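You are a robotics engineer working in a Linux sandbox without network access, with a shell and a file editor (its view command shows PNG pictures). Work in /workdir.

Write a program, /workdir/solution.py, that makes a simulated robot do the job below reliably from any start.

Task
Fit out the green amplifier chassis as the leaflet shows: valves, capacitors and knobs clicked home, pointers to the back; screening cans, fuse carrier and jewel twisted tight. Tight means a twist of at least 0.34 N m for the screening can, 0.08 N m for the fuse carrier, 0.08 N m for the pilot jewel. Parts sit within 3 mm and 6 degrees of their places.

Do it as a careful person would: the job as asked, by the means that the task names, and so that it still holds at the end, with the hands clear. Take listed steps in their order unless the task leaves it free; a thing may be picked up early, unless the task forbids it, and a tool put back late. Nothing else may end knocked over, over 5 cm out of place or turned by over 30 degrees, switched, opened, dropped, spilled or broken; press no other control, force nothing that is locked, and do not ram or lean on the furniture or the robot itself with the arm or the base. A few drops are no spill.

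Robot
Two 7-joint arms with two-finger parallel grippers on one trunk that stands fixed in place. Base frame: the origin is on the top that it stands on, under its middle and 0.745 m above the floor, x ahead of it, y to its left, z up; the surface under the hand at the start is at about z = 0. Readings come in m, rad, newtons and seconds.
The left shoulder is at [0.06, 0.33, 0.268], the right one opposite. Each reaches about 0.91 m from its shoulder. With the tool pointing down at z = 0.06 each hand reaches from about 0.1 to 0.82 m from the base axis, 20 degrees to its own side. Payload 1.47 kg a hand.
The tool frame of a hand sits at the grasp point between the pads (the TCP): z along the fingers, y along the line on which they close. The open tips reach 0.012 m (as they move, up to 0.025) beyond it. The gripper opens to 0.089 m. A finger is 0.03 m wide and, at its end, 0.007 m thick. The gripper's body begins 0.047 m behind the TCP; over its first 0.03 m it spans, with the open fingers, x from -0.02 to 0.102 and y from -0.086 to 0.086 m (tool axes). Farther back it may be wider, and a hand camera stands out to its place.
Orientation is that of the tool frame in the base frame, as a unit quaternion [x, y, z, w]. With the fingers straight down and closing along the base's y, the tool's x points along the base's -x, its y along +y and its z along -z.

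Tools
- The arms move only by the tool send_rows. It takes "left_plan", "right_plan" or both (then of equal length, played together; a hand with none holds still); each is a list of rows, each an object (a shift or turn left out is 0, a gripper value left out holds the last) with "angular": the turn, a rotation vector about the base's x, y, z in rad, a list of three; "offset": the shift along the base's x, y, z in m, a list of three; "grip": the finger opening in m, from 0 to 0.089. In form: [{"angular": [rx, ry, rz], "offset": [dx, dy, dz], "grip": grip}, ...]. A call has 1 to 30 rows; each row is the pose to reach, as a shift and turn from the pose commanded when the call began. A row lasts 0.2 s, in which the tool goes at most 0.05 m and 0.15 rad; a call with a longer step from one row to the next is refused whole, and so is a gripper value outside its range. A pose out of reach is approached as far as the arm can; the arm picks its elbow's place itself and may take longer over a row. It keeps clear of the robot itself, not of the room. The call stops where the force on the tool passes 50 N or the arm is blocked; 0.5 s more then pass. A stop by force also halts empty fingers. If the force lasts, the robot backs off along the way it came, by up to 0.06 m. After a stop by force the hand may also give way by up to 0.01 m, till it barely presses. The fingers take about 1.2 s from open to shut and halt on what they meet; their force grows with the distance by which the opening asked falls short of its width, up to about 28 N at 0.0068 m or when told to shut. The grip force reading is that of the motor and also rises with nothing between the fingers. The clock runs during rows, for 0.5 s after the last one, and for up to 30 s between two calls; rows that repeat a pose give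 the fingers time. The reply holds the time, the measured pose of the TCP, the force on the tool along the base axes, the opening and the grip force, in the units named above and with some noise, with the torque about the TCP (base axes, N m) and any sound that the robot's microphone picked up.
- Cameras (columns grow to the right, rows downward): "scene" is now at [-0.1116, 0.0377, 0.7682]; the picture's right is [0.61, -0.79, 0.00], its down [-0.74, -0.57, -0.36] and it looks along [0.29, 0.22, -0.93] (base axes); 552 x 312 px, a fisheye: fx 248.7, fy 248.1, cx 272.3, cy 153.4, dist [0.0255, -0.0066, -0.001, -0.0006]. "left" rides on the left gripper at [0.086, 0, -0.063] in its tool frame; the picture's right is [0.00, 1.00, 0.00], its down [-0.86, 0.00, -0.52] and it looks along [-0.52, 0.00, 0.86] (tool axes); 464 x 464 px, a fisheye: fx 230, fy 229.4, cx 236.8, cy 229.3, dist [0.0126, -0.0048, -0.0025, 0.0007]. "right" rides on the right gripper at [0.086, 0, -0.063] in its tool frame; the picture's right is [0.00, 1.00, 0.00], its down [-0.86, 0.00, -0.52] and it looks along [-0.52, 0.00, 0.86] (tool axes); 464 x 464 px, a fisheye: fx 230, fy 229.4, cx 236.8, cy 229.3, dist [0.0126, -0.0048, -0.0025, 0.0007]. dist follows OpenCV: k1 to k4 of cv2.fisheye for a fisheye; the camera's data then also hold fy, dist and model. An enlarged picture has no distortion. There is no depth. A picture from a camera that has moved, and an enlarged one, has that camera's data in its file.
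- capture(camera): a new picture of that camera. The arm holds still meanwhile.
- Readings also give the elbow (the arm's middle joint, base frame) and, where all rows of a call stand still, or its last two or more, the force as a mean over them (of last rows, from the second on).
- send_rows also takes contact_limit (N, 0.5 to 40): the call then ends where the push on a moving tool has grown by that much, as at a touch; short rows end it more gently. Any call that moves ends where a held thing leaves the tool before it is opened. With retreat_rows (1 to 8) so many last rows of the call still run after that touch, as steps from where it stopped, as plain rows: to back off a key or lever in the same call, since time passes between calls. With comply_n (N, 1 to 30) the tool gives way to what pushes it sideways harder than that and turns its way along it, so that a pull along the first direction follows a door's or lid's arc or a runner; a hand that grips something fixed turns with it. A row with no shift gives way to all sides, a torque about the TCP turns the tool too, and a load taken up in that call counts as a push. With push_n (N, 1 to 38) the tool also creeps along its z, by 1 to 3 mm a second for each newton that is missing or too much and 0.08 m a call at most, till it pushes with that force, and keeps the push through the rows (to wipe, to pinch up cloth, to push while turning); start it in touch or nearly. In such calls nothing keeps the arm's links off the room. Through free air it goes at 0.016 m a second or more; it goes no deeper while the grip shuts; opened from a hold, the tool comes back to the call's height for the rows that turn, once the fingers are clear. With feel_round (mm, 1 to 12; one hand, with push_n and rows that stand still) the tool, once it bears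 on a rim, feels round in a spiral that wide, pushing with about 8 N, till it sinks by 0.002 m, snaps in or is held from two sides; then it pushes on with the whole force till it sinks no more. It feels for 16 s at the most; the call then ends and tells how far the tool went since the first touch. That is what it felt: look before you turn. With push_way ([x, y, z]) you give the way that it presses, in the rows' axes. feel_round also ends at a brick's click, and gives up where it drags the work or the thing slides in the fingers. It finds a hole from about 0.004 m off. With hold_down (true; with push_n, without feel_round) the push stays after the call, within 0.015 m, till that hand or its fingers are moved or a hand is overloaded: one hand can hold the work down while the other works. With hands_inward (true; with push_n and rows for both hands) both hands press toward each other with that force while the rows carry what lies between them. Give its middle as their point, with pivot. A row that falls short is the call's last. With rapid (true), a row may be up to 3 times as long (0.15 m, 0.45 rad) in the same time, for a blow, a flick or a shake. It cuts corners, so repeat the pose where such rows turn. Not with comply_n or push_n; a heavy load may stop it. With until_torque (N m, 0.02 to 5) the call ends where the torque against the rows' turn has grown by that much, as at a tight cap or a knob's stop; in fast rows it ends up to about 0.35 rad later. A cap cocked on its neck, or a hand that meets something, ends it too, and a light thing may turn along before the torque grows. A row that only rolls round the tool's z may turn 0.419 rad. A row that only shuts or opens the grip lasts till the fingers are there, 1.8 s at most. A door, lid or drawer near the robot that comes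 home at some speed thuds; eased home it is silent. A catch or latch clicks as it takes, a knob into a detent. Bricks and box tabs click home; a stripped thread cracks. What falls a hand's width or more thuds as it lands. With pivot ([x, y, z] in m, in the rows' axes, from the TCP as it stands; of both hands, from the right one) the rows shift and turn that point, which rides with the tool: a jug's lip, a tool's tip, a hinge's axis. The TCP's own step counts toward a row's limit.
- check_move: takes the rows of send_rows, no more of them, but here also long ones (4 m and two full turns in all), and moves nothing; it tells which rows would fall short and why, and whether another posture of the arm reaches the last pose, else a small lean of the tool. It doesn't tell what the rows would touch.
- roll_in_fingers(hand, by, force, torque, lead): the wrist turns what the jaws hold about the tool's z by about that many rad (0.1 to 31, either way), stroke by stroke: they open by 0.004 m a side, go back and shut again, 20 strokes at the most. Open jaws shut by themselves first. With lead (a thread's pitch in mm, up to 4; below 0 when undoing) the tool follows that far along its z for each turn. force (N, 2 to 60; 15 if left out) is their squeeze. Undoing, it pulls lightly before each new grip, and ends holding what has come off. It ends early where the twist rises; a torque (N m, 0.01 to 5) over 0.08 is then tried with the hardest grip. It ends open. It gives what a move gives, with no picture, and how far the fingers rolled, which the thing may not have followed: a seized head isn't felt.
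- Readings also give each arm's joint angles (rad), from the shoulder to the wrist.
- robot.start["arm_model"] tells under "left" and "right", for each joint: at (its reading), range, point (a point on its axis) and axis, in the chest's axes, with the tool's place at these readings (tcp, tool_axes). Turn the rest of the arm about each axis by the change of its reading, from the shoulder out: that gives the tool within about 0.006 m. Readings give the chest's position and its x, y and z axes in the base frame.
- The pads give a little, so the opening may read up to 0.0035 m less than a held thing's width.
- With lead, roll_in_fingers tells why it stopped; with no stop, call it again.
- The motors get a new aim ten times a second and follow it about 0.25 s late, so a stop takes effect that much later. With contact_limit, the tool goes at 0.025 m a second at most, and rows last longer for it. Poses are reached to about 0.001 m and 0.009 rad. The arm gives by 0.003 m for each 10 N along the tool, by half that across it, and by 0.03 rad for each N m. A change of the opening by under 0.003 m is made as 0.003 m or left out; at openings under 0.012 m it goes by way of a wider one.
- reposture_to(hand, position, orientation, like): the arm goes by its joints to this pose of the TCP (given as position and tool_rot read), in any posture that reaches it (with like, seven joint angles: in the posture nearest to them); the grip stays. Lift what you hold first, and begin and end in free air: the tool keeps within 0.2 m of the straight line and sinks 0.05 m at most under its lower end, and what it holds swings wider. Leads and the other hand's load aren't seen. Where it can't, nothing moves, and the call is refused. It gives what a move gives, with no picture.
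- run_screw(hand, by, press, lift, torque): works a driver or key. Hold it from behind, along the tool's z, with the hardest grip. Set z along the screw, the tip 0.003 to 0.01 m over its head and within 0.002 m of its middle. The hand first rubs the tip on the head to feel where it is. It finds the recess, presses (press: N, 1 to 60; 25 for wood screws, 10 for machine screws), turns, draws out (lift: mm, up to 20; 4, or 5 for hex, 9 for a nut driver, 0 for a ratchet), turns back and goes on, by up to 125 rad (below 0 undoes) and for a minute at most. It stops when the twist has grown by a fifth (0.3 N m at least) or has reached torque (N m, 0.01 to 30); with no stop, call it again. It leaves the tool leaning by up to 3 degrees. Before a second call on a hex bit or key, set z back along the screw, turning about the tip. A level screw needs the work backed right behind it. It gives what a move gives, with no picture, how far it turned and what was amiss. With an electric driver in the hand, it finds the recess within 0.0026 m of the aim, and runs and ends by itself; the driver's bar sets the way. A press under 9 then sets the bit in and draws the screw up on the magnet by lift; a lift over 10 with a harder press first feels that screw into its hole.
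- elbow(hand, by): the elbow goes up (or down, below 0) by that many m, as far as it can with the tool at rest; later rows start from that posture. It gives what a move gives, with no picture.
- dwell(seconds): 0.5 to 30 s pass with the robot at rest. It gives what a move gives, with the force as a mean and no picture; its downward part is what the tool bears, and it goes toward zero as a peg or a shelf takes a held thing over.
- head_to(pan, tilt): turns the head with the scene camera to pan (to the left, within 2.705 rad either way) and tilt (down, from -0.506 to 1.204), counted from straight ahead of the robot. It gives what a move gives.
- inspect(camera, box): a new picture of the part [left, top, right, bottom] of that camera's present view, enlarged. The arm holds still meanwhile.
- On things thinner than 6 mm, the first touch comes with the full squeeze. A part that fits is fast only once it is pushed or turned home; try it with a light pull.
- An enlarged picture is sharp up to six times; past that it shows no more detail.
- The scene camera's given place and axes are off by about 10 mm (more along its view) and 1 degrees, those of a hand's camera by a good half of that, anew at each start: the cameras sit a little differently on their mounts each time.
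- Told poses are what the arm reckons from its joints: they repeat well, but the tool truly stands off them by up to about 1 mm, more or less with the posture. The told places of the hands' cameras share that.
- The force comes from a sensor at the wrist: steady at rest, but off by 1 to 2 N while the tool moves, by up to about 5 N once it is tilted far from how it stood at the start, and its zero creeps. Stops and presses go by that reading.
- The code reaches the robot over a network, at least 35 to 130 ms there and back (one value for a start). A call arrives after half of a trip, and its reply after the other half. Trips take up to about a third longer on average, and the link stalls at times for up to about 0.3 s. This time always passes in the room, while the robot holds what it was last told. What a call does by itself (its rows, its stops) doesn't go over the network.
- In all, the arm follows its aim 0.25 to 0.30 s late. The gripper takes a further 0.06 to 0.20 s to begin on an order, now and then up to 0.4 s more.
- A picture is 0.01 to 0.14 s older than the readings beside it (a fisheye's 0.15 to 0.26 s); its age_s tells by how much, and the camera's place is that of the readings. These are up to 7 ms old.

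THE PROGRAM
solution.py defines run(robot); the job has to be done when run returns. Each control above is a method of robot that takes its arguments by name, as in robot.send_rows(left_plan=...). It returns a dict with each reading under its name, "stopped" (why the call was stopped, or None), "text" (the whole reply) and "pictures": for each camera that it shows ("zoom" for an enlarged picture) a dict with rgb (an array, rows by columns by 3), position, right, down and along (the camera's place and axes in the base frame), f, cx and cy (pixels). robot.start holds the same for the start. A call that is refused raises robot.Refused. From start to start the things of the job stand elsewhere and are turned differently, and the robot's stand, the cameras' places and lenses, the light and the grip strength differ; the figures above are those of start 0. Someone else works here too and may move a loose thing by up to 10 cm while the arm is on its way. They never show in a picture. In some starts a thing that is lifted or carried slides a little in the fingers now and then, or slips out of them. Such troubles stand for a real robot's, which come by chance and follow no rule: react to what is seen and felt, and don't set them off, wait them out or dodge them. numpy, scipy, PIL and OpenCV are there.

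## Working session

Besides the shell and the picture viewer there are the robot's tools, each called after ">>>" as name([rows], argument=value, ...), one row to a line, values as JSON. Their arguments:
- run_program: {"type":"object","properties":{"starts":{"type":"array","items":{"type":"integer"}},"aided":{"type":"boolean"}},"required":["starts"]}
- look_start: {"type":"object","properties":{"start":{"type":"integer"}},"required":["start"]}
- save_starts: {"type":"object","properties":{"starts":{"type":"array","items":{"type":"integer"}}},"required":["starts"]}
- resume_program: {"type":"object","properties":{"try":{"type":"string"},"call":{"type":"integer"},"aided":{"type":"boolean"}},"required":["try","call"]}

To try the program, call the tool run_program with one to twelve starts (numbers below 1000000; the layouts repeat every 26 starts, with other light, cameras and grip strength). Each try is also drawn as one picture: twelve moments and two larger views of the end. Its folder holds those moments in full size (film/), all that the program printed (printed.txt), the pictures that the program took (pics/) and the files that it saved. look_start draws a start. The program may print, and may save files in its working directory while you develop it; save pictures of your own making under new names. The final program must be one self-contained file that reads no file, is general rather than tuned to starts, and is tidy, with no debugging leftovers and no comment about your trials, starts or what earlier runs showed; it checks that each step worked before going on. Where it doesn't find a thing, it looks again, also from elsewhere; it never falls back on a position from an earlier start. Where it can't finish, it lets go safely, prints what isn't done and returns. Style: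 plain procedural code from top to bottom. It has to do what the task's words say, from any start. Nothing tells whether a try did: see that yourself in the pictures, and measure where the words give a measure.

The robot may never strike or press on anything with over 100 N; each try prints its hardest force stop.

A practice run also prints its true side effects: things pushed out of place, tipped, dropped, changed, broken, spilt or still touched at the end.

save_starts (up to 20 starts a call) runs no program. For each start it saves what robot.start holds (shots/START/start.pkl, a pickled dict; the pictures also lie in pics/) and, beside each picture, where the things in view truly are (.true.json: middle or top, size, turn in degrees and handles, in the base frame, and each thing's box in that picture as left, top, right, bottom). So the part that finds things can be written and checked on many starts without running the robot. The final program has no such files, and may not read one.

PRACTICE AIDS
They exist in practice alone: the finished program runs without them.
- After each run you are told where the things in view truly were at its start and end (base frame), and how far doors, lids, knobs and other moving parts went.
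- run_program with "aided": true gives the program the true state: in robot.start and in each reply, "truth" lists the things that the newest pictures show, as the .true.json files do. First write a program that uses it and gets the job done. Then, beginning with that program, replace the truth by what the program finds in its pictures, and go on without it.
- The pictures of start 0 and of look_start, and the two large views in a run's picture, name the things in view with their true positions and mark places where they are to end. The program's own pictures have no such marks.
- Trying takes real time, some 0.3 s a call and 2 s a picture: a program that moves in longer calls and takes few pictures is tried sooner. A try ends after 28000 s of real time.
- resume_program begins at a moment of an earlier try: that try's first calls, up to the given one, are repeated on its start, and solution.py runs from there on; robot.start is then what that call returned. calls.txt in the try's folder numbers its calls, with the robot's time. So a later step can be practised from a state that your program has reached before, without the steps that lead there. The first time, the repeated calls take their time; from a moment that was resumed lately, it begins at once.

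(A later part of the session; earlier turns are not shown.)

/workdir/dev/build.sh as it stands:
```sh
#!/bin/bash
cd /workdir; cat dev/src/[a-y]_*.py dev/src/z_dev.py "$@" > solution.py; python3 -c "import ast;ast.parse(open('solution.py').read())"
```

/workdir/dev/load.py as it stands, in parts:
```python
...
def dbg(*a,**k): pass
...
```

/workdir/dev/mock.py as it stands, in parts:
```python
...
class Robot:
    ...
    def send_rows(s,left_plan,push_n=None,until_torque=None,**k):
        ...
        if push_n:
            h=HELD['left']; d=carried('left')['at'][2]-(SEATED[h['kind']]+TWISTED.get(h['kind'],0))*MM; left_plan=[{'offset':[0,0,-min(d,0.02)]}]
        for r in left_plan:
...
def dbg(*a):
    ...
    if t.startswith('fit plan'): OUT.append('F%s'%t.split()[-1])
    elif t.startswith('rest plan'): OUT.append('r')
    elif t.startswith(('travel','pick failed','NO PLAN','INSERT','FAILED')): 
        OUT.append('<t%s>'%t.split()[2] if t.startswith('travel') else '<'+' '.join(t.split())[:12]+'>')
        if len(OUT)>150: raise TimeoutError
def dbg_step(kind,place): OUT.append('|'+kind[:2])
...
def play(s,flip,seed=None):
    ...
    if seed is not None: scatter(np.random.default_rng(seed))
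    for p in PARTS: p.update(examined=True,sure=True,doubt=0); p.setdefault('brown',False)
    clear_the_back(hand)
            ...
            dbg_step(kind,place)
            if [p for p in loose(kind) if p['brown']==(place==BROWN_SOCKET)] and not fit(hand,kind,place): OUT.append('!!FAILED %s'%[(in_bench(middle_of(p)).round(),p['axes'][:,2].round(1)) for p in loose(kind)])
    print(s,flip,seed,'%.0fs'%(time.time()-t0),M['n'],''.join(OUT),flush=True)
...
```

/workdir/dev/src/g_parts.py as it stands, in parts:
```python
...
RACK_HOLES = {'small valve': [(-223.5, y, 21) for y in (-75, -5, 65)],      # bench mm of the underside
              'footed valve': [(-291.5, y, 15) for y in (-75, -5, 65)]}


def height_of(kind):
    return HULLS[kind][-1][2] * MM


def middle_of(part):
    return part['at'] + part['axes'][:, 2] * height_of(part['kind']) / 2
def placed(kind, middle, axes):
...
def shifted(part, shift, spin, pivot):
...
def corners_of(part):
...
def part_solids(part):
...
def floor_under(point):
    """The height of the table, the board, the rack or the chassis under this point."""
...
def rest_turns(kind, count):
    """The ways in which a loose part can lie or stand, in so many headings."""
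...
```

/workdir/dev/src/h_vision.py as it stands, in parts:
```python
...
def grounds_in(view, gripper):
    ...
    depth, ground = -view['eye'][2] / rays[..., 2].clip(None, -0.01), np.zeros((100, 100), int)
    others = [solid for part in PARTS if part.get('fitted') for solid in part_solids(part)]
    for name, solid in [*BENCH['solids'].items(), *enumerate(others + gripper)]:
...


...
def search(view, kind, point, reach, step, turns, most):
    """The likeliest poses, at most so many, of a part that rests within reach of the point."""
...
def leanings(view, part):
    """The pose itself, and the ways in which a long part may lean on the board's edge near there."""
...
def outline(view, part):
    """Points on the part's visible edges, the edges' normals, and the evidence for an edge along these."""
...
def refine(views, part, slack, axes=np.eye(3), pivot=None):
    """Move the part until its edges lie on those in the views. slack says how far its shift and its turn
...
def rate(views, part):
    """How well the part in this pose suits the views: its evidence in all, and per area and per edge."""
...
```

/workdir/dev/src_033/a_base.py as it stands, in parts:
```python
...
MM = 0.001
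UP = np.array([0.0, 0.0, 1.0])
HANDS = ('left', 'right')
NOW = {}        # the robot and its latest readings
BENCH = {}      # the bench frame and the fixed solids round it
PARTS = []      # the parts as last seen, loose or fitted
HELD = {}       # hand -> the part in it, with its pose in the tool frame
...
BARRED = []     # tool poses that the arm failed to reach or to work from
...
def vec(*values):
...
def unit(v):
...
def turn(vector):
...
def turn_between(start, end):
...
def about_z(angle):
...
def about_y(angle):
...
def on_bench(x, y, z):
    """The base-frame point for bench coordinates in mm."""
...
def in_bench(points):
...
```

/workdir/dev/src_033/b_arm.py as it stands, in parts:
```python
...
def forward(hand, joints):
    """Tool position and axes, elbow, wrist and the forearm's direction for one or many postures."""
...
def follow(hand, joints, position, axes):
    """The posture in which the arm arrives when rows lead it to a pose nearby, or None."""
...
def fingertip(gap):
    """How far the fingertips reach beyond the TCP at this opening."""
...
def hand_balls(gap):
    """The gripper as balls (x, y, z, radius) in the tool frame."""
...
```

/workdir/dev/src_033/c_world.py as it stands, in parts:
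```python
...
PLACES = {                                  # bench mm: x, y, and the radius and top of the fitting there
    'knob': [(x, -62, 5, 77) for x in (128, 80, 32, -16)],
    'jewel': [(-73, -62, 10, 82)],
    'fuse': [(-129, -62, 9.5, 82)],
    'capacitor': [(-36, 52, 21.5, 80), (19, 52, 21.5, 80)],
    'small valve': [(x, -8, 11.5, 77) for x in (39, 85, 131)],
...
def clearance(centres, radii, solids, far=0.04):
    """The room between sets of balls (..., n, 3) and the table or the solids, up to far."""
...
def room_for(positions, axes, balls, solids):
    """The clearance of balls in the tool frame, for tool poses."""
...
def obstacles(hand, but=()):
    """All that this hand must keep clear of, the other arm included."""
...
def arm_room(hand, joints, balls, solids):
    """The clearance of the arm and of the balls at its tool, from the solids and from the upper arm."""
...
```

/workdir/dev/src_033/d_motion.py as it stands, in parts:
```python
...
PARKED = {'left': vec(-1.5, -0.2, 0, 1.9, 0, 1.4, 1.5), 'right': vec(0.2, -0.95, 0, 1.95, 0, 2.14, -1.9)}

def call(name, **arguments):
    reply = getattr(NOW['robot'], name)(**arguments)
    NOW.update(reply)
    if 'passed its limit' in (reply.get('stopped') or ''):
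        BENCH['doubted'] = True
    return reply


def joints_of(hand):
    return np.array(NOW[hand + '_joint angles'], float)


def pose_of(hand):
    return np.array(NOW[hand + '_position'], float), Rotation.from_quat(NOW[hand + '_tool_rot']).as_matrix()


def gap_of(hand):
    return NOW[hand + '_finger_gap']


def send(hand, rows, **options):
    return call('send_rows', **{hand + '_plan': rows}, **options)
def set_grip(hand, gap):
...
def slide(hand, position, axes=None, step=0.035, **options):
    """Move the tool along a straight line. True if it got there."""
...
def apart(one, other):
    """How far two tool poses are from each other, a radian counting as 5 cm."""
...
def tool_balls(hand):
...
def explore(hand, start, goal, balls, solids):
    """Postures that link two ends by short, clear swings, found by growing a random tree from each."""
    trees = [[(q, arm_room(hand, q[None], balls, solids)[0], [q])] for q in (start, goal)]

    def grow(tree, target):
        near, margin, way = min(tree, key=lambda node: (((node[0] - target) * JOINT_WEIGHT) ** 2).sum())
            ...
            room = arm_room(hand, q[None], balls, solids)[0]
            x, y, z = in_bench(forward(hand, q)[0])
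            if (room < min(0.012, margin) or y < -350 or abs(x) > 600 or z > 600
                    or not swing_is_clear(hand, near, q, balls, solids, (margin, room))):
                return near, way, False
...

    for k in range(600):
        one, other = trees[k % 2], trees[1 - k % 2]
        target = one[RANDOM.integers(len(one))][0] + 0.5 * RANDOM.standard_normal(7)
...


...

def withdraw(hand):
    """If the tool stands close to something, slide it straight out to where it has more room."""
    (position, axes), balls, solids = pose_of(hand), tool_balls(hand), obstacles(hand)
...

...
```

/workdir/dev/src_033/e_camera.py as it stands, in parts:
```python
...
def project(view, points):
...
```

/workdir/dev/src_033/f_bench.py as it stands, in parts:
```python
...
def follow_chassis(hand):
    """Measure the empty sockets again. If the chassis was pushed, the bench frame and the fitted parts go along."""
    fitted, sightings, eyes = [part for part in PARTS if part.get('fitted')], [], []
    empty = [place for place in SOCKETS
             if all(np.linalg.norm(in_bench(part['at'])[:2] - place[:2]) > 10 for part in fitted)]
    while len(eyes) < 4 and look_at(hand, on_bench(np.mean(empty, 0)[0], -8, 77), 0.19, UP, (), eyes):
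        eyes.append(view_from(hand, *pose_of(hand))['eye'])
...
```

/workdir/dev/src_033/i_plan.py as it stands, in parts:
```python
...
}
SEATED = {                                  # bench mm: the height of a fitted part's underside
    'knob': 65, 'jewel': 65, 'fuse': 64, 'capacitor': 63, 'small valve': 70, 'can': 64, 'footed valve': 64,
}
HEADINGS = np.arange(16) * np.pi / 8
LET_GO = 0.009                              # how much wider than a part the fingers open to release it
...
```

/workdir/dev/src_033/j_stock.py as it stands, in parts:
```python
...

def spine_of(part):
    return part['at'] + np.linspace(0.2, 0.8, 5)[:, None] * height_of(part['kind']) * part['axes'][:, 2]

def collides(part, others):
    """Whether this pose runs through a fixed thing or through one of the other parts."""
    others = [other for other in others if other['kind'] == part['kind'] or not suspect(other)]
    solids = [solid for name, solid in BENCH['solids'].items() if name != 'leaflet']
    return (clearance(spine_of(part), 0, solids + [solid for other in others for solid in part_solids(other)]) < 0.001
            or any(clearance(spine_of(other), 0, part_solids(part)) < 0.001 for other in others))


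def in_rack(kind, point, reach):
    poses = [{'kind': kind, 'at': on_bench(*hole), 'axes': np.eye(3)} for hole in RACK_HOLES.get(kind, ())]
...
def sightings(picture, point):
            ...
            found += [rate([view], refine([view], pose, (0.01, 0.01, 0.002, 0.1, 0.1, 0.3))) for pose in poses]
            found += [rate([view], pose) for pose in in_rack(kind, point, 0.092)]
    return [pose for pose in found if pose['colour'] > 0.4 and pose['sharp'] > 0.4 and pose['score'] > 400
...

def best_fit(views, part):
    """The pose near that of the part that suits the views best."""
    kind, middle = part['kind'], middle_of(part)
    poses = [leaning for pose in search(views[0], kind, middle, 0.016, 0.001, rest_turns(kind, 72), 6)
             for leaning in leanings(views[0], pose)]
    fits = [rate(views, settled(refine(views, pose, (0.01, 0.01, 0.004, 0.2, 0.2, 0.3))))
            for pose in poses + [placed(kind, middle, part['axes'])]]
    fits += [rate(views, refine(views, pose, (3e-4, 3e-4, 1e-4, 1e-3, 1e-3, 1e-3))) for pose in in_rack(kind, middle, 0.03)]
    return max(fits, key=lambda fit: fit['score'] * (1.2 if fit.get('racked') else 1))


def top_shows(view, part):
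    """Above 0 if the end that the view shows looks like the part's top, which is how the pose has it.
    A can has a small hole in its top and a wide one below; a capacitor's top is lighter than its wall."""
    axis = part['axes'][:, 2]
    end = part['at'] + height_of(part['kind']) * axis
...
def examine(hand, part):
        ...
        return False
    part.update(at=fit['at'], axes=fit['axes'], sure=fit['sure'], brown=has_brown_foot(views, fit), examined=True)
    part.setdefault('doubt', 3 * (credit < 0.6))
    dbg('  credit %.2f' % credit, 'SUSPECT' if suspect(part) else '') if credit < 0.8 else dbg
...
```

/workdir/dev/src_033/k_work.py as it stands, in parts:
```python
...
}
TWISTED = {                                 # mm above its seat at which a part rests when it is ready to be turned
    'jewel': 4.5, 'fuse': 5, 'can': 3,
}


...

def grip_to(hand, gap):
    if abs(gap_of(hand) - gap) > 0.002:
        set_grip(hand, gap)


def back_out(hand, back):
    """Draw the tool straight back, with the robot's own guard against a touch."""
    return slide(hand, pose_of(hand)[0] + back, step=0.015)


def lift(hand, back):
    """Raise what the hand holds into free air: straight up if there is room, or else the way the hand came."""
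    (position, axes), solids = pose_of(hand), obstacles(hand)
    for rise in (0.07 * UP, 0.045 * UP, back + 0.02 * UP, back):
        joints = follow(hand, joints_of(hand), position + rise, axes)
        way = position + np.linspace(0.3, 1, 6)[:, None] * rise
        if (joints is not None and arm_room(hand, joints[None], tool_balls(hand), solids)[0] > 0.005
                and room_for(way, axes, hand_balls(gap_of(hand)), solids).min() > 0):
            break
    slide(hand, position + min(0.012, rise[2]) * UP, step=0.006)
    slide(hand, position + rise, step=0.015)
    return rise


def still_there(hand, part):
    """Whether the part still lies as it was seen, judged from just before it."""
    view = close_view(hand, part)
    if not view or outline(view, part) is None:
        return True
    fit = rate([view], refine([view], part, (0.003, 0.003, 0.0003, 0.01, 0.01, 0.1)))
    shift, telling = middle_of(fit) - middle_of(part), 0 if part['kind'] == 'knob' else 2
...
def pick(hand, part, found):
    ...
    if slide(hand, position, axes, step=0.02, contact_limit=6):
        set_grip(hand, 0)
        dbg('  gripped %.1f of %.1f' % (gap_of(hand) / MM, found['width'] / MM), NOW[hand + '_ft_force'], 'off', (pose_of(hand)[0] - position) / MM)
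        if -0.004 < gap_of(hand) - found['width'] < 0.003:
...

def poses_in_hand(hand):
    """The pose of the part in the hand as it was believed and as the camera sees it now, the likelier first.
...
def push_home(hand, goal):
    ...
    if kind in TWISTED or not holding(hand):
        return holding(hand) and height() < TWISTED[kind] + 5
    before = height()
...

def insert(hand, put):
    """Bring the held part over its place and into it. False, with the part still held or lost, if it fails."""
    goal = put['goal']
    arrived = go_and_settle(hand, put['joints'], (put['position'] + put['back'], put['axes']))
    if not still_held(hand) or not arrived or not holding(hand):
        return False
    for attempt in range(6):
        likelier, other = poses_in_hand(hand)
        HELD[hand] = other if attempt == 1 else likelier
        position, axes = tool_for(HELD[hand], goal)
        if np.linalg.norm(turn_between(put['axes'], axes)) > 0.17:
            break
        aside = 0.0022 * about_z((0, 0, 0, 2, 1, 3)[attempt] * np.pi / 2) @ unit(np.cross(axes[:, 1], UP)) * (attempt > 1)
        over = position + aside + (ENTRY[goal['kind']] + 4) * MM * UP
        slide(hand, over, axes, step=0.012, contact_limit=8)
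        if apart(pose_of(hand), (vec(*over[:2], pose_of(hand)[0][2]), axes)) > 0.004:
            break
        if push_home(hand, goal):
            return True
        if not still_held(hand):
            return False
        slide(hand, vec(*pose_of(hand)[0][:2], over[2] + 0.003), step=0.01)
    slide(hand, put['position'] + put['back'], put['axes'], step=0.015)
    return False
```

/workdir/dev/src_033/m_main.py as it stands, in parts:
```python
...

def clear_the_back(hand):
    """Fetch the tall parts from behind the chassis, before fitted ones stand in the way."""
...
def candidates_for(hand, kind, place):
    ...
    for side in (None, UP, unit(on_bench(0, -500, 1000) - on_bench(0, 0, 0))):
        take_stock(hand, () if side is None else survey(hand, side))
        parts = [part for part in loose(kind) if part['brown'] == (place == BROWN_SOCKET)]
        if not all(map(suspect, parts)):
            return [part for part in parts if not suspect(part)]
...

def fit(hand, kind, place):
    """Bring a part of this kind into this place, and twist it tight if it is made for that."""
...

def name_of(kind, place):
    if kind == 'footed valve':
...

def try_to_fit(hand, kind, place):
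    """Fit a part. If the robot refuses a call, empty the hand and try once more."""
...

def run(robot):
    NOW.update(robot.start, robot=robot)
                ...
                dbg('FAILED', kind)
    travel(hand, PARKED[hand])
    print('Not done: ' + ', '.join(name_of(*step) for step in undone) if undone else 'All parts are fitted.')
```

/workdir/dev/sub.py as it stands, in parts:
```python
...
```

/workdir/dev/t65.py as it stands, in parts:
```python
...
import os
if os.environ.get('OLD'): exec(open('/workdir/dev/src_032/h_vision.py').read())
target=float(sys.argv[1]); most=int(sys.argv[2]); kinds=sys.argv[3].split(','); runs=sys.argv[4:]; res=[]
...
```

```bash
cd /workdir; python3 - <<'E'
import re,glob,collections,numpy as np
H=collections.defaultdict(list)
for f in glob.glob('runs/033_*/dbg.txt'):
    kind=None; last=None
    for l in open(f):
        m=re.search(r'STEP (.*?) \(',l)
        if m: kind=m.group(1)
        m=re.search(r'press (\d+) at \[([^\]]*)\]',l)
        if m:
            z=float(m.group(2).split()[2])
            if m.group(1)=='6': last=z
            elif last is not None: H[kind].append(last); last=None
for k,v in H.items(): print(k,len(v),np.percentile(v,[10,50,90]).round(1))
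E
cat dev/x42.py | head -40; cat dev/load.py
```

```text
knob 56 [65.3 66.  76.1]
capacitor 29 [63.6 64.3 79. ]
small valve 36 [75.1 75.8 77. ]
footed valve 37 [71.3 73.1 74.7]


def _run(robot):
    NOW.update(robot.start, robot=robot); hand='left'
    V=open('/workdir/dev/variant.txt').read().strip()
    def show(tag):
        call('capture',camera=hand); T=[t for t in NOW['truth'] if t['name']=='black-footed valve']
        t=min(T,key=lambda t:np.linalg.norm(vec(0.501,0.306,0.109)-t['centre']))
        print(V,tag,t['centre'],t['tilt'],NOW[hand+'_ft_force'],NOW[hand+'_torque'],(pose_of(hand)[0]-P0[0])/MM,np.degrees(turn_between(P0[1],pose_of(hand)[1])))
    P0=pose_of(hand); print(P0[1][:,2]); show('start')
    print(press(hand,14,comply_n=1)); show('14')
    print(eval(V)); show('26')
    set_grip(hand,0.040); show('open'); back_out(hand,0.04*UP); call('dwell',seconds=3); show('end')
import glob,pickle,json,sys,time
exec(''.join(open(f).read() for f in sorted(glob.glob('/workdir/dev/src/[a-y]_*.py'))))
np.set_printoptions(precision=3,suppress=True,linewidth=170)
def std_bench(s): set_bench(vec(0.4555,0.2494,0)+(0.0355*vec(1,1,0) if s%26==2 else 0),np.radians(-135))
def load(run):
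    L=pickle.load(open(f'/workdir/runs/{run}'+'/log.pkl','rb'))
    for v in L:
        if 'png' in v: v['rgb']=cv2.imdecode(v['png'],1)
    for v in L:
        for p in v.get('parts',[])+[v.get('part') or {},v.get('held') or {}]:
            if p.get('kind') in('black valve','brown valve'): p['kind']='footed valve'
    if run.startswith('021'):
        for v in L:
            o,y=v['bench']; v['eye']=v['eye']+(o[2]-0.0011)*v['left'][0][1][:,2]; v['bench']=(o*(1,1,0),y)
    return L
def montage(ims,cols,out='/workdir/dev/v.png',scale=1):
    ims=[cv2.resize(np.ascontiguousarray(i),None,fx=scale,fy=scale,interpolation=cv2.INTER_AREA) if scale!=1 else i for i in ims]
    h=max(i.shape[0] for i in ims); w=max(i.shape[1] for i in ims); M=np.zeros((-(-len(ims)//cols)*h,cols*w,3),np.uint8)
    for k,i in enumerate(ims): r,c=divmod(k,cols); M[r*h:r*h+i.shape[0],c*w:c*w+i.shape[1]]=i if i.ndim==3 else i[...,None]
    cv2.imwrite(out,M[:,:,::-1])
def draw_solid(im,v,solid,col=(255,255,0)):
    m,ax,h=solid
    if len(h)==3:
        import itertools
        for a in range(3):
            for s in itertools.product((1,-1),repeat=2):
                P=np.zeros((12,3)); P[:,a]=np.linspace(-1,1,12); P[:,[i for i in range(3) if i!=a]]=s; P=m+(P*h)@ax.T
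                if ((P-v['eye'])@v['axes'][:,2]>0.02).all(): cv2.polylines(im,[(project(v,P)*16).astype(np.int32)],False,col,1,cv2.LINE_AA,4)
    else:
        t=np.linspace(0,6.3,40)
        for s in (1,-1):
            P=m+np.c_[h[0]*np.cos(t),h[0]*np.sin(t),s*h[1]+0*t]@ax.T
            if ((P-v['eye'])@v['axes'][:,2]>0.02).all(): cv2.polylines(im,[(project(v,P)*16).astype(np.int32)],False,col,1,cv2.LINE_AA,4)
def ray(v,uv):
    x=(uv[0]-v['cx'])/v['f']; y=(uv[1]-v['cy'])/v.get('fy',v['f']) if v.get('model') else (uv[1]-v['cy'])/v['f']
    if v.get('model'):
        td=np.hypot(x,y); t=td
        for _ in range(8): t=td/np.polyval([*v['dist'][::-1],1],t*t)
        return v['axes']@vec(np.sin(t)*x/td,np.sin(t)*y/td,np.cos(t))
    return v['axes']@unit(vec(x,y,1))
def tri(*obs):
    M=np.zeros((3,3)); b=np.zeros(3)
    for v,uv in obs: d=ray(v,uv); Q=np.eye(3)-np.outer(d,d); M+=Q; b+=Q@v['eye']
    P=np.linalg.solve(M,b); return in_bench(P).round(1),round(1000*max(np.linalg.norm(np.cross(P-v['eye'],ray(v,uv))) for v,uv in obs),1)
def onz(v,uv,z):
    d=ray(v,uv); return in_bench(v['eye']+d*(z*MM+BENCH['origin'][2]-v['eye'][2])/d[2]).round(1)
def plane(v,P0,ex,ey,xr,yr,res,tick=20):
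    xs=np.arange(xr[0],xr[1],res); ys=np.arange(yr[1],yr[0],-res); X,Y=np.meshgrid(xs,ys)
    P=BENCH['origin']+((vec(*P0)+X[...,None]*vec(*ex)+Y[...,None]*vec(*ey))*MM)@BENCH['axes'].T
    im=sample(v['rgb'],project(v,P)).copy()
    for x in np.arange(np.ceil(xr[0]/tick)*tick,xr[1],tick):
        c=int((x-xr[0])/res); cv2.putText(im,'%d'%x,(c+2,12),0,0.36,(255,255,0))
        for y in np.arange(np.ceil(yr[0]/tick)*tick,yr[1],tick):
            r=int((yr[1]-y)/res); cv2.circle(im,(c,r),1,(255,255,0),-1)
            if x<xr[0]+tick: cv2.putText(im,'%d'%y,(2,r-2),0,0.36,(255,255,0))
    return im
KIND={'pointer knob':'knob','pilot jewel':'jewel','fuse carrier':'fuse','tall can capacitor':'capacitor','small glass valve':'small valve','screening can':'can','black-footed valve':'footed valve','brown-footed valve':'footed valve'}
def enter(v):
    """restore NOW and BENCH for a logged picture"""
    set_bench(*v['bench'])
    for h in HANDS:
        (p,R),q,g=v[h]; NOW[h+'_position']=p; NOW[h+'_tool_rot']=Rotation.from_matrix(R).as_quat(); NOW[h+'_joint angles']=q; NOW[h+'_finger_gap']=g
        if 'mounts' in v: MOUNTS[h]=dict(v['mounts'][h],rgb=np.zeros((464,464,3),np.uint8))
    if 'gripper' not in v: v['gripper']=gripper_solids(v.get('hand','left'))
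    return v
def overlay(view,parts,cols=((255,255,0),(0,255,255),(255,0,255)),txt=None):
    im=view['rgb'].copy()
    for p,c in zip(parts,list(cols)+[(255,255,0)]*30):
        o=outline(view,p)
        if o is None: continue
        for u in project(view,o[0]): cv2.circle(im,tuple(np.int32(u*16).tolist()),10,c,-1,cv2.LINE_AA,4)
    if txt:
        for k,t in enumerate(txt.split('\n')): cv2.putText(im,t,(3,16+17*k),0,0.55,(255,255,255),1,cv2.LINE_AA)
    return im
def dbg(*a,**k): pass
dbg_yaw=dbg_keep=dbg_fit=dbg_pictures=dbg_stock=dbg_step=dbg
def restore(v):
    enter(v); BENCH['solids']=dict(v['solids']); PARTS[:]=[dict(p) for p in v['parts']]; HELD.clear()
    if v.get('held'): HELD['left']=v['held']
    return v
def at_call(run,n):
    L=load(run); return restore([v for v in L if v['n']<=n and v['tag']=='close'][-1])
def rooms(hand,Q,balls,thr=0.035):
    S=obstacles(hand); names=list(BENCH['solids'])+['o1','o2','o3']+[p['kind'] for p in PARTS for _ in part_solids(p)]; out={}
    for n,s in zip(names,S):
        r=arm_room(hand,Q,balls,[s]); r0=arm_room(hand,Q,balls,[rod(vec(5,5,5),vec(5,5,6),0.1)])
        if r.min()<min(thr,r0.min()-1e-6): out[n]=(round(r.min()*1000),int(r.argmin()))
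    out['self/table']=(round(r0.min()*1000),int(r0.argmin())); return out
```

```bash
cd /workdir; python3 - <<'E'
exec(open('/workdir/dev/sub.py').read())
# --- tables
sub('i_plan.py','''SEATED = {                                  # bench mm: the height of a fitted part's underside
    'knob': 65, 'jewel': 65, 'fuse': 64, 'capacitor': 63, 'small valve': 70, 'can': 64, 'footed valve': 64,
}
''','')
sub('g_parts.py','''              'footed valve': [(-291.5, y, 15) for y in (-75, -5, 65)]}
''','''              'footed valve': [(-291.5, y, 15) for y in (-75, -5, 65)]}
SEATED = {                                  # bench mm: the height of a fitted part's underside
    'knob': 65, 'jewel': 65, 'fuse': 64, 'capacitor': 63, 'small valve': 70, 'can': 64, 'footed valve': 64,
}
PERCHED = {                                 # mm above its seat at which a part rests until it is pushed or twisted
    'knob': 1, 'jewel': 4.5, 'fuse': 5, 'capacitor': 1.5, 'small valve': 6, 'can': 3, 'footed valve': 9,
}
''')
sub('k_work.py','''TWISTED = {                                 # mm above its seat at which a part rests when it is ready to be turned
    'jewel': 4.5, 'fuse': 5, 'can': 3,
}
''','''TWISTED = ('jewel', 'fuse', 'can')
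''')
sub('k_work.py','height() < TWISTED[kind] + 5','height() < PERCHED[kind] + 5')

# --- motion
redef('d_motion.py','call','''
def call(name, **arguments):
    """Call the robot and keep its readings. A hard knock casts doubt on where the chassis stands, and a pop
    tells that the fitted part nearest to an empty hand has come out of its seat."""
    reply = getattr(NOW['robot'], name)(**arguments)
    NOW.update(reply)
    if 'passed its limit' in (reply.get('stopped') or ''):
        BENCH['doubted'] = True
    if 'pop' in heard(reply) and fitted_parts() and not HELD:
        part = min(fitted_parts(), key=lambda part: min(np.linalg.norm(part['at'] - pose_of(h)[0]) for h in HANDS))
        part.update(fitted=None, examined=False, done=False)
    return reply


def heard(reply):
    return ' '.join(line for line in reply['text'].splitlines() if line.startswith('heard'))


def fitted_parts():
    return [part for part in PARTS if part.get('fitted')]
''')
redef('k_work.py','heard','')
sub('f_bench.py',"[part for part in PARTS if part.get('fitted')], [], []","fitted_parts(), [], []")
sub('h_vision.py',"[solid for part in PARTS if part.get('fitted') for solid in part_solids(part)]","[solid for part in fitted_parts() for solid in part_solids(part)]")
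sub('d_motion.py','''    trees = [[(q, arm_room(hand, q[None], balls, solids)[0], [q])] for q in (start, goal)]

''','''    def strayed(joints):
        x, y, z = in_bench(forward(hand, joints)[0])
        return max(-300 - y, abs(x) - 550, z - 550, 0)

''')
sub('d_motion.py','''            x, y, z = in_bench(forward(hand, q)[0])
            if (room < min(0.012, margin) or y < -350 or abs(x) > 600 or z > 600
''','''            if (room < min(0.012, margin) or strayed(q) > max(strayed(start), strayed(goal)) + 50
''')
sub('d_motion.py','''    for k in range(600):
''','''    trees = [[(q, arm_room(hand, q[None], balls, solids)[0], [q])] for q in (start, goal)]
    for k in range(600):
''')
redef('d_motion.py','withdraw','''
def withdraw(hand, wanted):
    """If these balls at the tool stand close to something, slide it straight out to where they have more room."""
    (position, axes), balls, solids = pose_of(hand), tool_balls(hand), obstacles(hand)
    least, cramped, options = room_for(position, axes, balls, solids), room_for(position, axes, wanted, solids), []
    for direction in (UP, unit(UP - axes[:, 2]), -axes[:, 2]) if cramped < 0.01 else ():
        for length in (0.015, 0.03, 0.045, 0.065):
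            way = position + np.linspace(0, length, 8)[:, None] * direction
            joints = follow(hand, joints_of(hand), way[-1], axes)
            if joints is not None and room_for(way, axes, balls, solids).min() > min(least, 0.01) - 0.0015:
                options.append((min(0.013, arm_room(hand, joints[None], wanted, solids)[0]) - 0.02 * length, way[-1]))
    room, goal = max(options, key=lambda option: option[0], default=(-1, None))
    if room > cramped:
        slide(hand, goal, axes, step=0.015)
''')
sub('d_motion.py','        withdraw(hand)\n','        withdraw(hand, tool_balls(hand))\n')

# --- handling
redef('k_work.py','grip_to','''
def grip_to(hand, gap):
    """Set the opening of the empty fingers, after taking them to where they have room for that."""
    if abs(gap_of(hand) - gap) > 0.002:
        swept = np.vstack([hand_balls(between) for between in np.linspace(gap_of(hand), gap, 6)])
        withdraw(hand, swept)
        if room_for(*pose_of(hand), swept, obstacles(hand)) < 0.002:
            dbg('  no room for the fingers')
            travel(hand, PARKED[hand])
        set_grip(hand, gap)
''')
sub('k_work.py','''    set_grip(hand, 0)
    bar(way)''','''    grip_to(hand, 0)
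    bar(way)''')
redef('k_work.py','lift','''
def lift(hand, back):
    """Raise what the hand holds into free air: straight up if there is room, or else the way the hand came.
    A part that lies against something is also taken a little away from that."""
    (position, axes), balls, solids = pose_of(hand), tool_balls(hand), obstacles(hand)
    for rise in (0.07 * UP, 0.045 * UP, back + 0.02 * UP, back):
        joints = follow(hand, joints_of(hand), position + rise, axes)
        way = position + np.linspace(0.3, 1, 6)[:, None] * rise
        if (joints is not None and arm_room(hand, joints[None], balls, solids)[0] > 0.005
                and room_for(way, axes, hand_balls(gap_of(hand)), solids).min() > 0):
            break
    first, asides = position + min(0.012, rise[2]) * UP, 0.006 * about_z(HEADINGS)[:, :, 0]
    room = room_for(first + asides, axes, balls, solids).clip(None, 0.008)
    helps = abs(carried(hand)['axes'][2, 2]) < 0.8 and room.max() > room_for(first, axes, balls, solids) + 0.003
    aside = asides[room.argmax()] * helps
    dbg('  lift aside', (aside @ BENCH['axes'] / MM).round(), room_for(first, axes, balls, solids).round(4), room.max().round(4)) if helps else dbg
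    slide(hand, first + aside, step=0.006)
    slide(hand, position + rise + aside, step=0.015)
    return rise + aside
''')
redef('k_work.py','poses_in_hand','''
def poses_in_hand(hand, gripped, pressed):
    """The poses that the part may have in the hand, the likeliest first: as it was gripped, slid along the
    pads, or swung between them, which a press can bring about; and just beside the best of these."""
    position, axes = pose_of(hand)
    part, pads = in_base(gripped, position, axes), position + (fingertip(gripped['width']) - 0.012) * axes[:, 2]
    view, options = close_view(hand, part), [(1, part)]

    def likeliest(starts, slack, pivot, wariness):
        fits = [rate([view], refine([view], start, slack, axes, pivot)) for start in starts]
        return max(fits, key=lambda fit: fit['sharp'] - wariness * np.linalg.norm(middle_of(fit) - middle_of(part)))

    if view:
        shifts = vec((0, 0, 0), (5, 0, 0), (-5, 0, 0), (0, 0, 6), (0, 0, -6)) @ axes.T * MM
        slid = likeliest([shifted(part, shift, np.eye(3), pads) for shift in shifts],
                         (0.003, 0.0005, 0.003, 0.02, 0.02, 0.02), None, 8)
        swung = likeliest([shifted(part, 0, turn(angle * axes[:, 1]), pads) for angle in (0, 0.2, -0.2, 0.45, -0.45)],
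                          (0.0008, 0.0005, 0.0008, 0.02, 0.15, 0.02), pads, 4)
        options = [(rate([view], part)['sharp'], part), (slid['sharp'] - 0.06, slid),
                   (swung['sharp'] - (0.04 if pressed else 0.1), swung)]
        dbg_hand(options, view, axes)
    best, fit = max(options, key=lambda option: option[0])
    asides = 0.0022 * about_z(vec(0, 2, 1, 3) * np.pi / 2) @ unit(np.cross(axes[:, 1], UP))
    options += [(best - 0.12, dict(fit, at=fit['at'] + aside)) for aside in asides]
    return [dict(gripped, **in_tool(fit, position, axes)) for _, fit in sorted(options, key=lambda option: -option[0])]
''')
redef('k_work.py','insert','''
def insert(hand, put):
    """Bring the held part over its place and into it, trying the poses that it may have in the hand one
    after another. False, with the part still held or lost, if that fails."""
    goal, gripped, tried = put['goal'], HELD[hand], []
    arrived = go_and_settle(hand, put['joints'], (put['position'] + put['back'], put['axes']))
    if not still_held(hand) or not arrived or not holding(hand):
        return False
    while True:
        poses = poses_in_hand(hand, gripped, bool(tried))
        upright = [pose for pose in poses if np.linalg.norm(turn_between(gripped['axes'], pose['axes'])) < 0.17]
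        fresh = [pose for pose in upright if all(np.linalg.norm(pose['at'] - at) > 0.0015 for at in tried)]
        if not fresh or len(tried) >= 7 or upright[0] is not poses[0]:
            break
        HELD[hand] = fresh[0]
        tried.append(fresh[0]['at'])
        dbg('  attempt', len(tried), ((fresh[0]['at'] - gripped['at']) / MM).round(1)) if len(tried) > 1 else dbg
        position, axes = tool_for(HELD[hand], goal)
        over = position + (ENTRY[goal['kind']] + 4) * MM * UP
        slide(hand, over, axes, step=0.012, contact_limit=8)
        if apart(pose_of(hand), (vec(*over[:2], pose_of(hand)[0][2]), axes)) > 0.004:
            break
        if push_home(hand, goal):
            return True
        if not still_held(hand):
            return False
        slide(hand, vec(*pose_of(hand)[0][:2], over[2] + 0.003), step=0.01)
    HELD[hand] = poses[0]
    slide(hand, put['position'] + put['back'], put['axes'], step=0.015)
    return False
''')
redef('k_work.py','get_rid','''
def put_back(hand, found):
    """Put the held part where this plan took it from."""
    if hand in HELD and 'rise' in found:
        joints = follow(hand, found['joints'], found['position'] + found['rise'], found['axes'])
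        put_down(hand, dict(found, joints=found['joints'] if joints is None else joints, back=found['rise']))


def get_rid(hand, found):
    """Empty the hand safely. A valve from the rack goes back there and any other part to a free spot;
    failing that it goes where it came from, or else straight below."""
    if hand in HELD and HELD[hand]['seen'].get('racked') and not on_chassis(HELD[hand]['seen']):
        put_back(hand, found)
    for _ in range(3):
        if hand in HELD:
            held, spots = HELD[hand], free_spots(hand, carried(hand))
            put = way_to_put(hand, held, held['width'], rests(held, held['width'], spots), obstacles(hand))
            if put:
                put_down(hand, put)
    put_back(hand, found)
    if hand in HELD:
        slide(hand, pose_of(hand)[0] * (1, 1, 0), step=0.01, contact_limit=6)
        let_go(hand, 0.06 * UP)
''')

# --- stock
sub('j_stock.py','''def spine_of(part):''','''def on_chassis(part):
    return floor_under(middle_of(part)) > 0.05


def spine_of(part):''')
redef('j_stock.py','collides','''
def collides(part, others):
    """Whether this pose runs through a fixed thing or through one of the other parts."""
    perched = part.get('racked') and on_chassis(part)
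    others = [other for other in others if other['kind'] == part['kind'] or not (suspect(other) or perched)]
    solids = [solid for name, solid in BENCH['solids'].items() if name == 'chassis' or not (name == 'leaflet' or perched)]
    return (clearance(spine_of(part), 0, solids + [solid for other in others for solid in part_solids(other)]) < 0.001
            or any(clearance(spine_of(other), 0, part_solids(part)) < 0.001 for other in others))
''')
redef('j_stock.py','in_rack','''
def in_holes(kind, holes, point, reach):
    """The poses of a part that stands in one of these holes, as far as they are near the point."""
    poses = [{'kind': kind, 'at': on_bench(*hole), 'axes': about_z(BENCH['yaw'] + np.pi / 2)} for hole in holes]
    return [dict(pose, racked=True) for pose in poses if np.linalg.norm((pose['at'] - point)[:2]) < reach]
''')
sub('j_stock.py',"in_rack(kind, point, 0.092)","in_holes(kind, RACK_HOLES.get(kind, ()), point, 0.092)")
redef('j_stock.py','best_fit','''
def best_fit(views, part):
    """The pose near that of the part that suits the views best: lying or standing free, in the rack, or
    perched in one of its places."""
    kind, middle = part['kind'], middle_of(part)
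    poses = [leaning for pose in search(views[0], kind, middle, 0.016, 0.001, rest_turns(kind, 72), 6)
             for leaning in leanings(views[0], pose)]
    fits = [rate(views, settled(refine(views, pose, (0.01, 0.01, 0.004, 0.2, 0.2, 0.3))))
            for pose in poses + [placed(kind, middle, part['axes'])]]
    places = [(x, y, SEATED[kind] + PERCHED[kind]) for x, y, _, _ in PLACES[kind]]
    for holes, slack in ((RACK_HOLES.get(kind, ()), 1e-4), (places, 0.002)):
        fits += [rate(views, refine(views, pose, (3e-4, 3e-4, slack, 1e-3, 1e-3, 1e-3)))
                 for pose in in_holes(kind, holes, middle, 0.03)]
    return max(fits, key=lambda fit: fit['score'] * (1.2 if fit.get('racked') else 1))
''')
sub('j_stock.py',"""    part.update(at=fit['at'], axes=fit['axes'], sure=fit['sure'], brown=has_brown_foot(views, fit), examined=True)
""","""    part.update(at=fit['at'], axes=fit['axes'], sure=fit['sure'], racked=fit.get('racked'),
                brown=has_brown_foot(views, fit), examined=True)
""")

# --- main
redef('m_main.py','clear_the_back','''
def in_the_way(part):
    """Whether a loose part lies on the chassis, or is a tall one behind it that fitted parts would wall in."""
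    x, y, _ = in_bench(middle_of(part))
    return not part.get('fitted') and (on_chassis(part) or (part['kind'] in ORDER[3:] and y > 85 and abs(x) < 200))


def clear_the_way(hand):
    """Examine the parts that may have moved, and fetch away those that are in the way."""
    for _ in range(10):
        take_stock(hand)
        parts = [part for part in PARTS if in_the_way(part) and part.get('fetched', 0) < 4]
        if not parts:
            break
        part = min(parts, key=lambda part: part.get('fetched', 0))
        part['fetched'], found = part.get('fetched', 0) + 1, plan_rest(hand, part)
        if found:
            move_aside(hand, part, found)
        else:
            shove(hand, part)
''')
sub('m_main.py','''        take_stock(hand, () if side is None else survey(hand, side))
''','''        take_stock(hand, () if side is None else survey(hand, side))
        clear_the_way(hand)
''')
s=open('dev/src/m_main.py').read()
a=s.index('def fit(hand'); b=s.index('def name_of')
s=s[:a]+'''def bring(hand, kind, place):
    """Bring a part of this kind into this place. The part, or None if that fails."""
    for _ in range(20):
        if BENCH.pop('doubted', False):
            follow_chassis(hand)
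        parts = candidates_for(hand, kind, place)
        part, found = choose(hand, parts, place)
        if not found:
            dbg('  NO PLAN', len(parts), len(BARRED))
            if not (parts and BARRED or make_room(hand, parts) or any(shove(hand, part) for part in parts)):
                for part in parts:
                    part['doubt'] += 3
                if not any(map(suspect, parts)):
                    break
            BARRED.clear()
        elif not found.get('fits'):
            move_aside(hand, part, found)
        else:
            dbg('  fit plan', in_bench(middle_of(part)).round(), 'cost %.1f' % found['cost'], 'lean %.0f' % np.degrees(np.arccos(min(1, -found['held']['axes'][2, 2]))))
            if pick(hand, part, found):
                if insert(hand, found['put']):
                    seat = found['put']['goal']
                    let_go(hand, found['put']['back'], fitted=place, examined=True)
                    part.update(at=seat['at'] + PERCHED[kind] * MM * UP * (kind in TWISTED), axes=seat['axes'])
                    return part
                dbg('  INSERT FAILED')
                bar(found['put'])
                BENCH['doubted'] = True
                get_rid(hand, found)
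    return None


def part_in(kind, place):
    return next((part for part in fitted_parts() if (part['kind'], part['fitted']) == (kind, place)), None)


def fit(hand, kind, place):
    """Fill this place, and twist the part tight if it is made for that."""
    BARRED.clear()
    part = part_in(kind, place) or bring(hand, kind, place)
    BARRED.clear()
    if part:
        part['done'] = kind not in TWISTED or (twist_can if kind == 'can' else screw_in)(hand, part)


def fit_all(hand):
    """Take the steps in their order, each twice at the most. The steps that are left undone."""
    tries = {(kind, place): 0 for kind in ORDER for place in PLACES[kind]}
    while True:
        undone = [step for step in tries if not (part_in(*step) or {}).get('done')]
        ready = [(kind, place) for kind, place in undone
                 if tries[kind, place] < 2 and not (kind == 'can' and ('small valve', place) in undone)]
        if not ready:
            return undone
        tries[ready[0]] += 1
        dbg_step(*ready[0])
        try:
            fit(hand, *ready[0])
        except NOW['robot'].Refused as refusal:
            print('The robot refused a call:', refusal)
            get_rid(hand, {})


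'''+s[b:]
a=s.index('def try_to_fit'); b=s.index('def run(')
s=s[:a]+s[b:]
a=s.index('    clear_the_back(hand)'); b=s.index('    travel(hand, PARKED[hand])\n    print')
s=s[:a]+'    undone = fit_all(hand)\n'+s[b:]
open('dev/src/m_main.py','w').write(s)
open('dev/src/z_dev.py','a').write('''
def dbg_hand(options,view,axes):
    k=int(np.argmax([o[0] for o in options])); was=options[0][1]
    d=lambda f:'%s r%.0f'%(((f['at']-was['at'])@axes/MM).round(1),np.degrees(turn_between(was['axes'],f['axes'])@axes[:,1]))
    dbg('  in hand',was['kind'],('WAS','SLID','SWUNG')[k],'was %.2f slid %.2f %s swung %.2f %s'%(options[0][0],options[1][1]['sharp'],d(options[1][1]),options[2][1]['sharp'],d(options[2][1])),dbg_err(options[k][1],axes))
    im=view['rgb'].copy()
    for p,c in ((was,(0,255,255)),(options[k][1],(255,255,0))):
        o=outline(view,p)
        if o:
            for u in project(view,o[0]): cv2.circle(im,tuple(np.int32(u*16).tolist()),10,c,-1,cv2.LINE_AA,4)
    cv2.putText(im,'%d hand'%DEV['n'],(3,18),0,0.6,(255,255,0),1,cv2.LINE_AA); DEV['ims'].append((DEV['n'],'in hand',cv2.imencode('.jpg',im[:,:,::-1])[1]))
''')
E
sed -i 's/dbg_yaw=dbg_keep=/dbg_hand=dbg_yaw=dbg_keep=/' dev/load.py
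sed -n '/^def name_of/,$p' dev/src/m_main.py; cat dev/odd.py
```

```text
def name_of(kind, place):
    if kind == 'footed valve':
        return 'the brown-footed valve' if place == BROWN_SOCKET else 'a black-footed valve'
    return {'jewel': 'the pilot jewel', 'fuse': 'the fuse carrier', 'can': 'a screening can'}.get(kind, 'a ' + kind)


def run(robot):
    NOW.update(robot.start, robot=robot)
    note_mounts(robot.start['pictures'])
    hand = 'left'
    if not find_chassis():
        print('Nothing is done: the chassis was not found.')
        return
    take_turn(hand)
    if not (calibrate(hand) or calibrate(hand)):
        print('Nothing is done: the sockets could not be measured.')
        return
    take_stock(hand, survey(hand, UP, (4, 2)))
    if any(missing(kind) > 0 for kind in PLACES):
        dbg_stock()
        take_stock(hand, survey(hand, unit(on_bench(0, -500, 1000) - on_bench(0, 0, 0))))
    dbg_stock()
    undone = fit_all(hand)
    travel(hand, PARKED[hand])
    print('Not done: ' + ', '.join(name_of(*step) for step in undone) if undone else 'All parts are fitted.')
import sys,re,glob
# only the unusual lines of a run
for f in sorted(glob.glob('/workdir/runs/%s*/dbg.txt'%sys.argv[1])):
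    print('==',f.split('/')[-2]); step=''; out=[]
    for l in open(f):
        t=re.sub(r'\s+',' ',l[11:].strip()).replace('[ ','[').replace('. ',' ').replace('.]',']'); n=l[:4].strip()
        if not n.isdigit(): out.append(l.rstrip()[:150]); continue
        if t.startswith('STEP'): step=t.split()[1]; continue
        if t.startswith('STOP') and re.search('changed by as much|torque grew|twist at the|held thing left',t): continue
        if t.startswith('rest plan'):
            if 'knob' in t: out.append(n+' '+t[10:])
            continue
        if t.startswith('press'):
            m=re.match(r'press (\d+) at \[(.*?)\]',t)
            if 'pop' in t or 'crack' in t: out.append(n+' '+t)
            continue
        if t.startswith('twist'):
            out.append(('+' if out and out[-1].lstrip('+').startswith('tw') else '')+'tw%s/%s/%s'%(re.search(r'turned (\S+)',t)[1],re.search(r'tq (\S+)',t)[1],t.split()[-1])); continue
        if t.startswith('gripped') and 'twist' not in t:
            v=[float(x) for x in re.findall(r'-?\d+\.?\d*',t)]
            if abs(v[0]-v[1])>2 or max(map(abs,v[2:5]))>5: out.append(n+' '+t[:90])
            continue
        if t.startswith('not there'):
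            out.append(('+' if out and 'x:' in out[-1] else n+' ')+'x:'+t[11:]); continue
        if t.startswith(('STOCK',)):
            if "'knob': 4, 'jewel': 1, 'fuse': 1, 'capacitor': 2, 'small valve': 3, 'can': 3, 'footed valve': 3} unsure []" not in t: out.append(n+' '+t)
            continue
        if t.startswith(('examine','before','in hand','fit plan','put down','gripped','roll')) or t.startswith('survey 45 tiles; leaflet True'): continue
        out.append(n+' '+step[:4]+' '+t[:110])
    s=''
    for o in out: s+=(' '+o[1:] if o[0]=='+' else '\n'+o)
    print(s.strip())
```

```bash
cd /workdir; python3 - <<'E'
exec(open('/workdir/dev/sub.py').read())
sub('f_bench.py',"while len(eyes) < 4 and look_at(","while empty and len(eyes) < 4 and look_at(")
s=open('dev/mock.py').read()
s=s.replace("TWISTED.get(h['kind'],0)","PERCHED[h['kind']]*(h['kind'] in TWISTED)").replace("    clear_the_back(hand)\n","")
s=s.replace("and not fit(hand,kind,place): OUT","and not (fit(hand,kind,place) or (part_in(kind,place) or {}).get('done')): OUT")
s=s.replace("    elif t.startswith('rest plan'): OUT.append('r')\n","    elif t.startswith('rest plan'): OUT.append('r')\n    elif t.startswith('lift aside'): OUT.append('~')\n    elif t.startswith('no room for'): OUT.append('<noroom>')\n")
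s=s.replace("for p in PARTS: p.update(examined=True,sure=True,doubt=0)","for p in PARTS: p.update(examined=True,sure=True,doubt=0,racked='valve' in p['kind'] and p['axes'][2,2]>0.99)")
open('dev/mock.py','w').write(s)
E
export OMP_NUM_THREADS=1
(python3 dev/mock.py 0,0 1,1 2,0 3,1 4,0 5,1 6,0 7,0 7,1 8,0 9,1 10,0 11,1 12,0 > dev/m1.txt 2>&1 &
python3 dev/mock.py 13,1 14,0 15,1 16,0 17,1 18,0 19,1 20,0 21,1 22,0 23,1 24,0 25,1 > dev/m2.txt 2>&1; wait); cut -c1-200 dev/m1.txt dev/m2.txt
```

```text
0 0 None 16s 96 |knrF7|knF7|knrF0|knrF0|je|fuF60|carF52|carF0|smF0|smF0|smF0|caF0|caF52|car~F53|foF52|foF52|foF52~
1 1 None 13s 92 |knF0|knF0|knF7|knrrF0|je|fuF60|caF45|carF52|smF0|smF0|smF0|caF60|caF60|car~F52|foF45|foF60|foF60
2 0 None 16s 91 |knF0|knF0|knF0|knrF0|je|fur~F60|caF45|caF52|smF0|smF0|smF0|caF45|caF60|carF52|foF0|foF52short|forF60
3 1 None 13s 89 |knrF0|knF0|knF8|knF0|je|furF60|car~F60|carF45|smF0|smF0|smF0|caF52|caF45|caF38|foF0|foF60|foF52
4 0 None 15s 103 |knrF0|knF0|knF0|knF0|je|fuF52|carF60|carF52|smF0|smF0|smF0|caF52|car~F45|caF60short<pick failed >r~F60|foF45|foF45|forF52
5 1 None 12s 104 |knrF0|knF0|knrF0|knrF0|je|fuF30|caF52|carF52|smF0|smF0|smF0|caF52|caF45~|caF45~|foF60|foF60|forF60
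6 0 None 12s 91 |knrF0|knF0|knF8|knrF0|je|furF60|caF30|carF52|smF0|smF0|smF0|caF52|caF52|caF38|foF52|foF52|forF60
7 0 None 20s 105 |knrF0|knF0|knF0|knrF0|je|fuF60|carF52|car~F52|smF0|smF0|smF0|caF45|caF60~|car<t0>F60|foF0|foF45|foF52~shortshort
7 1 None 14s 92 |knrF0|knF0|knF0|knrF0|je|fuF45|caF30|car~F52|smF0|smF0|smF0|caF52|car~F45|carF52|foF0|foF60|foF45
8 0 None 16s 88 |knF0|knF0|knF22|knrF0|je|fuF45<t0>|caF52|carF52|smF0|smF0|smF0|caF0|caF60|caF60|foF52|foF60|foF52
9 1 None 15s 99 |knrF0|knF0|knF0|knrF0|je|fuF60|caF30|carF37|smF0|smF0|smF0|caF0|caF60|caF60|foF60|for~F60|forF60
10 0 None 14s 97 |knrF0|knF0|knF8|knrrF0|je|fur~F60|caF0|caF52|smF0|smF0|smF0|caF52|caF60~|carF45|foF0|foF52|forF52
11 1 None 13s 93 |knrF0|knF0|knF0|knF0|je|fur~F60|caF52|car~F37|smF0|smF0|smF0|caF0|caF60|carF60|foF60|foF60~|foF38
12 0 None 12s 75 |knF0|knF0|knF0|knF0|je|fuF60|caF0|carF53|smF0|smF0|smF0|caF45|caF52|caF52|foF30|foF60|foF60
13 1 None 19s 102 |knF0|knF0|knF7|knrF0|jeF0|fuF38|caF60|carF38|smF0|smF0|smF0|caF52|caF52|car<t0><t1>F0|foF45|foF52|forF60
14 0 None 16s 104 |knr~rF0|knF0|knF0|knrF0|je|furF60|caF45|carF37|smF0|smF0|smF0|caF0|caF45|caF60|foF52|foF53|forF45
15 1 None 18s 95 |knrF0|knF7|knrF0|knrF15|je|fuF60~|caF52|caF37|smF0|smF0|smF0|caF52|caF45|car<t0><t1><t2>r~F45|foF60~|foF52|foF0
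16 0 None 9s 81 |knrF0|knF0|knF0|knrF0|je|fuF60|caF60|caF52|smF0|smF0|smF0|caF60|caF52|car~F60|foF52|foF45|foF60
17 1 None 12s 91 |knF0|knF8|knF0|knF0|je|furF60|caF0|caF52|smF0|smF0|smF0|caF45~|carF0|carF60|foF45|foF60|foF45
18 0 None 11s 96 |knrF0|knF0|knF0|knF0|je|furF60|caF45|car~F52|smF0|smF0|smF0|caF0|caF60|car~F60|foF60|foF45|forF52
19 1 None 13s 81 |knF0|knF0|knF0|knF0|je|fuF38|caF52|carF52|smF0|smF0|smF0|caF60|caF52|caF60|foF0|foF60|forF60
20 0 None 22s 94 |knrF0|knF0|knF7|knF0|je|furF38|caF52|carF0|smF0|smF0|smF0|caF45|caF45|caF60<t0>|foF60|foF60|forF45
21 1 None 15s 95 |knrF0|knF0|knF0|knF8|je|furF45|caF60|carF38|smF0|smF0|smF0|caF45|carF0|carF52|foF45|foF45|foF0
22 0 None 15s 94 |knrF0|knF0|knF0|knF7|je|furF60|caF52|carF52|smF0|smF0|smF0|caF52|caF53~|carF52|foF52|foF45|forF60
23 1 None 12s 87 |knrF0|knF0|knF0|knF0|je|fuF45|caF60|carF45|smF0|smF0|smF0|caF0|caF45|carF45|foF0|foF45|foF60
24 0 None 16s 88 |knF0|knF0|knF0|knF7|je|fuF53|carF60|carF45|smF0|smF0|smF0|caF45|caF45|caF45|foF52|foF60|forF60
25 1 None 14s 97 |knrF0|knF0|knF8|knrF0|je|fuF45short<pick failed >F52|caF45~|carF53|smF0|smF0|smF0|caF45|caF52~|caF38|foF60|foF52|forF60
```

```bash
cd /workdir; python3 - <<'E'
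exec(open('/workdir/dev/sub.py').read())
redef('k_work.py','lift','''
def lift(hand, back):
    """Raise what the hand holds into free air: straight up if there is room, or else the way the hand came.
    A part that lies against something is also taken a little away from that."""
    (position, axes), balls, solids = pose_of(hand), tool_balls(hand), obstacles(hand)
    for rise in (0.07 * UP, 0.045 * UP, back + 0.02 * UP, back):
        joints = follow(hand, joints_of(hand), position + rise, axes)
        way = position + np.linspace(0.3, 1, 6)[:, None] * rise
        if (joints is not None and arm_room(hand, joints[None], balls, solids)[0] > 0.005
                and room_for(way, axes, hand_balls(gap_of(hand)), solids).min() > 0):
            break
    first, asides = min(0.012, rise[2]) * UP, np.vstack([np.zeros(3), 0.006 * about_z(HEADINGS)[:, :, 0]])
    midway, room = (room_for(position + share * (first + asides), axes, balls, solids) for share in (0.5, 1))
    gain = (room.clip(None, 0.008) - room[0]) * (midway >= midway[0]) * (abs(carried(hand)['axes'][2, 2]) < 0.8)
    aside = asides[gain.argmax()] * (gain.max() > 0.003)
    dbg('  lift aside', (aside @ BENCH['axes'] / MM).round(), 'room %.1f gain %.1f' % (room[0] / MM, gain.max() / MM)) if aside.any() else dbg
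    slide(hand, position + first + aside, step=0.006)
    slide(hand, position + rise + aside, step=0.015)
    return rise + aside
''')
E
cat > dev/x50.py <<'E'


# drop each kind of part once from just over its place
_insert=insert; DROPPED=set()
def insert(hand,put):
    kind=put['goal']['kind']
    if kind in DROPPED: return _insert(hand,put)
    DROPPED.add(kind)
    if not go_and_settle(hand, put['joints'], (put['position'] + put['back'], put['axes'])): return False
    if not still_held(hand): return False
    dbg('  DROP TEST',kind)
    set_grip(hand,HELD[hand]['width']+0.005); call('dwell',seconds=1.5)
    P=pose_of(hand); slide(hand,P[0]+0.06*UP); set_grip(hand,0); 
    call('capture',camera=hand); dbg('  DROPPED',dbg_err(put['goal']))
    lying = placed(kind, middle_of(carried(hand)), about_y(np.pi / 2))
    leave(hand, dict(lying, at=lying['at'] + (floor_under(lying['at']) - corners_of(lying)[:, 2].min()) * UP))
    return False
E
dev/build.sh dev/x50.py
```

```text
(no output)
```

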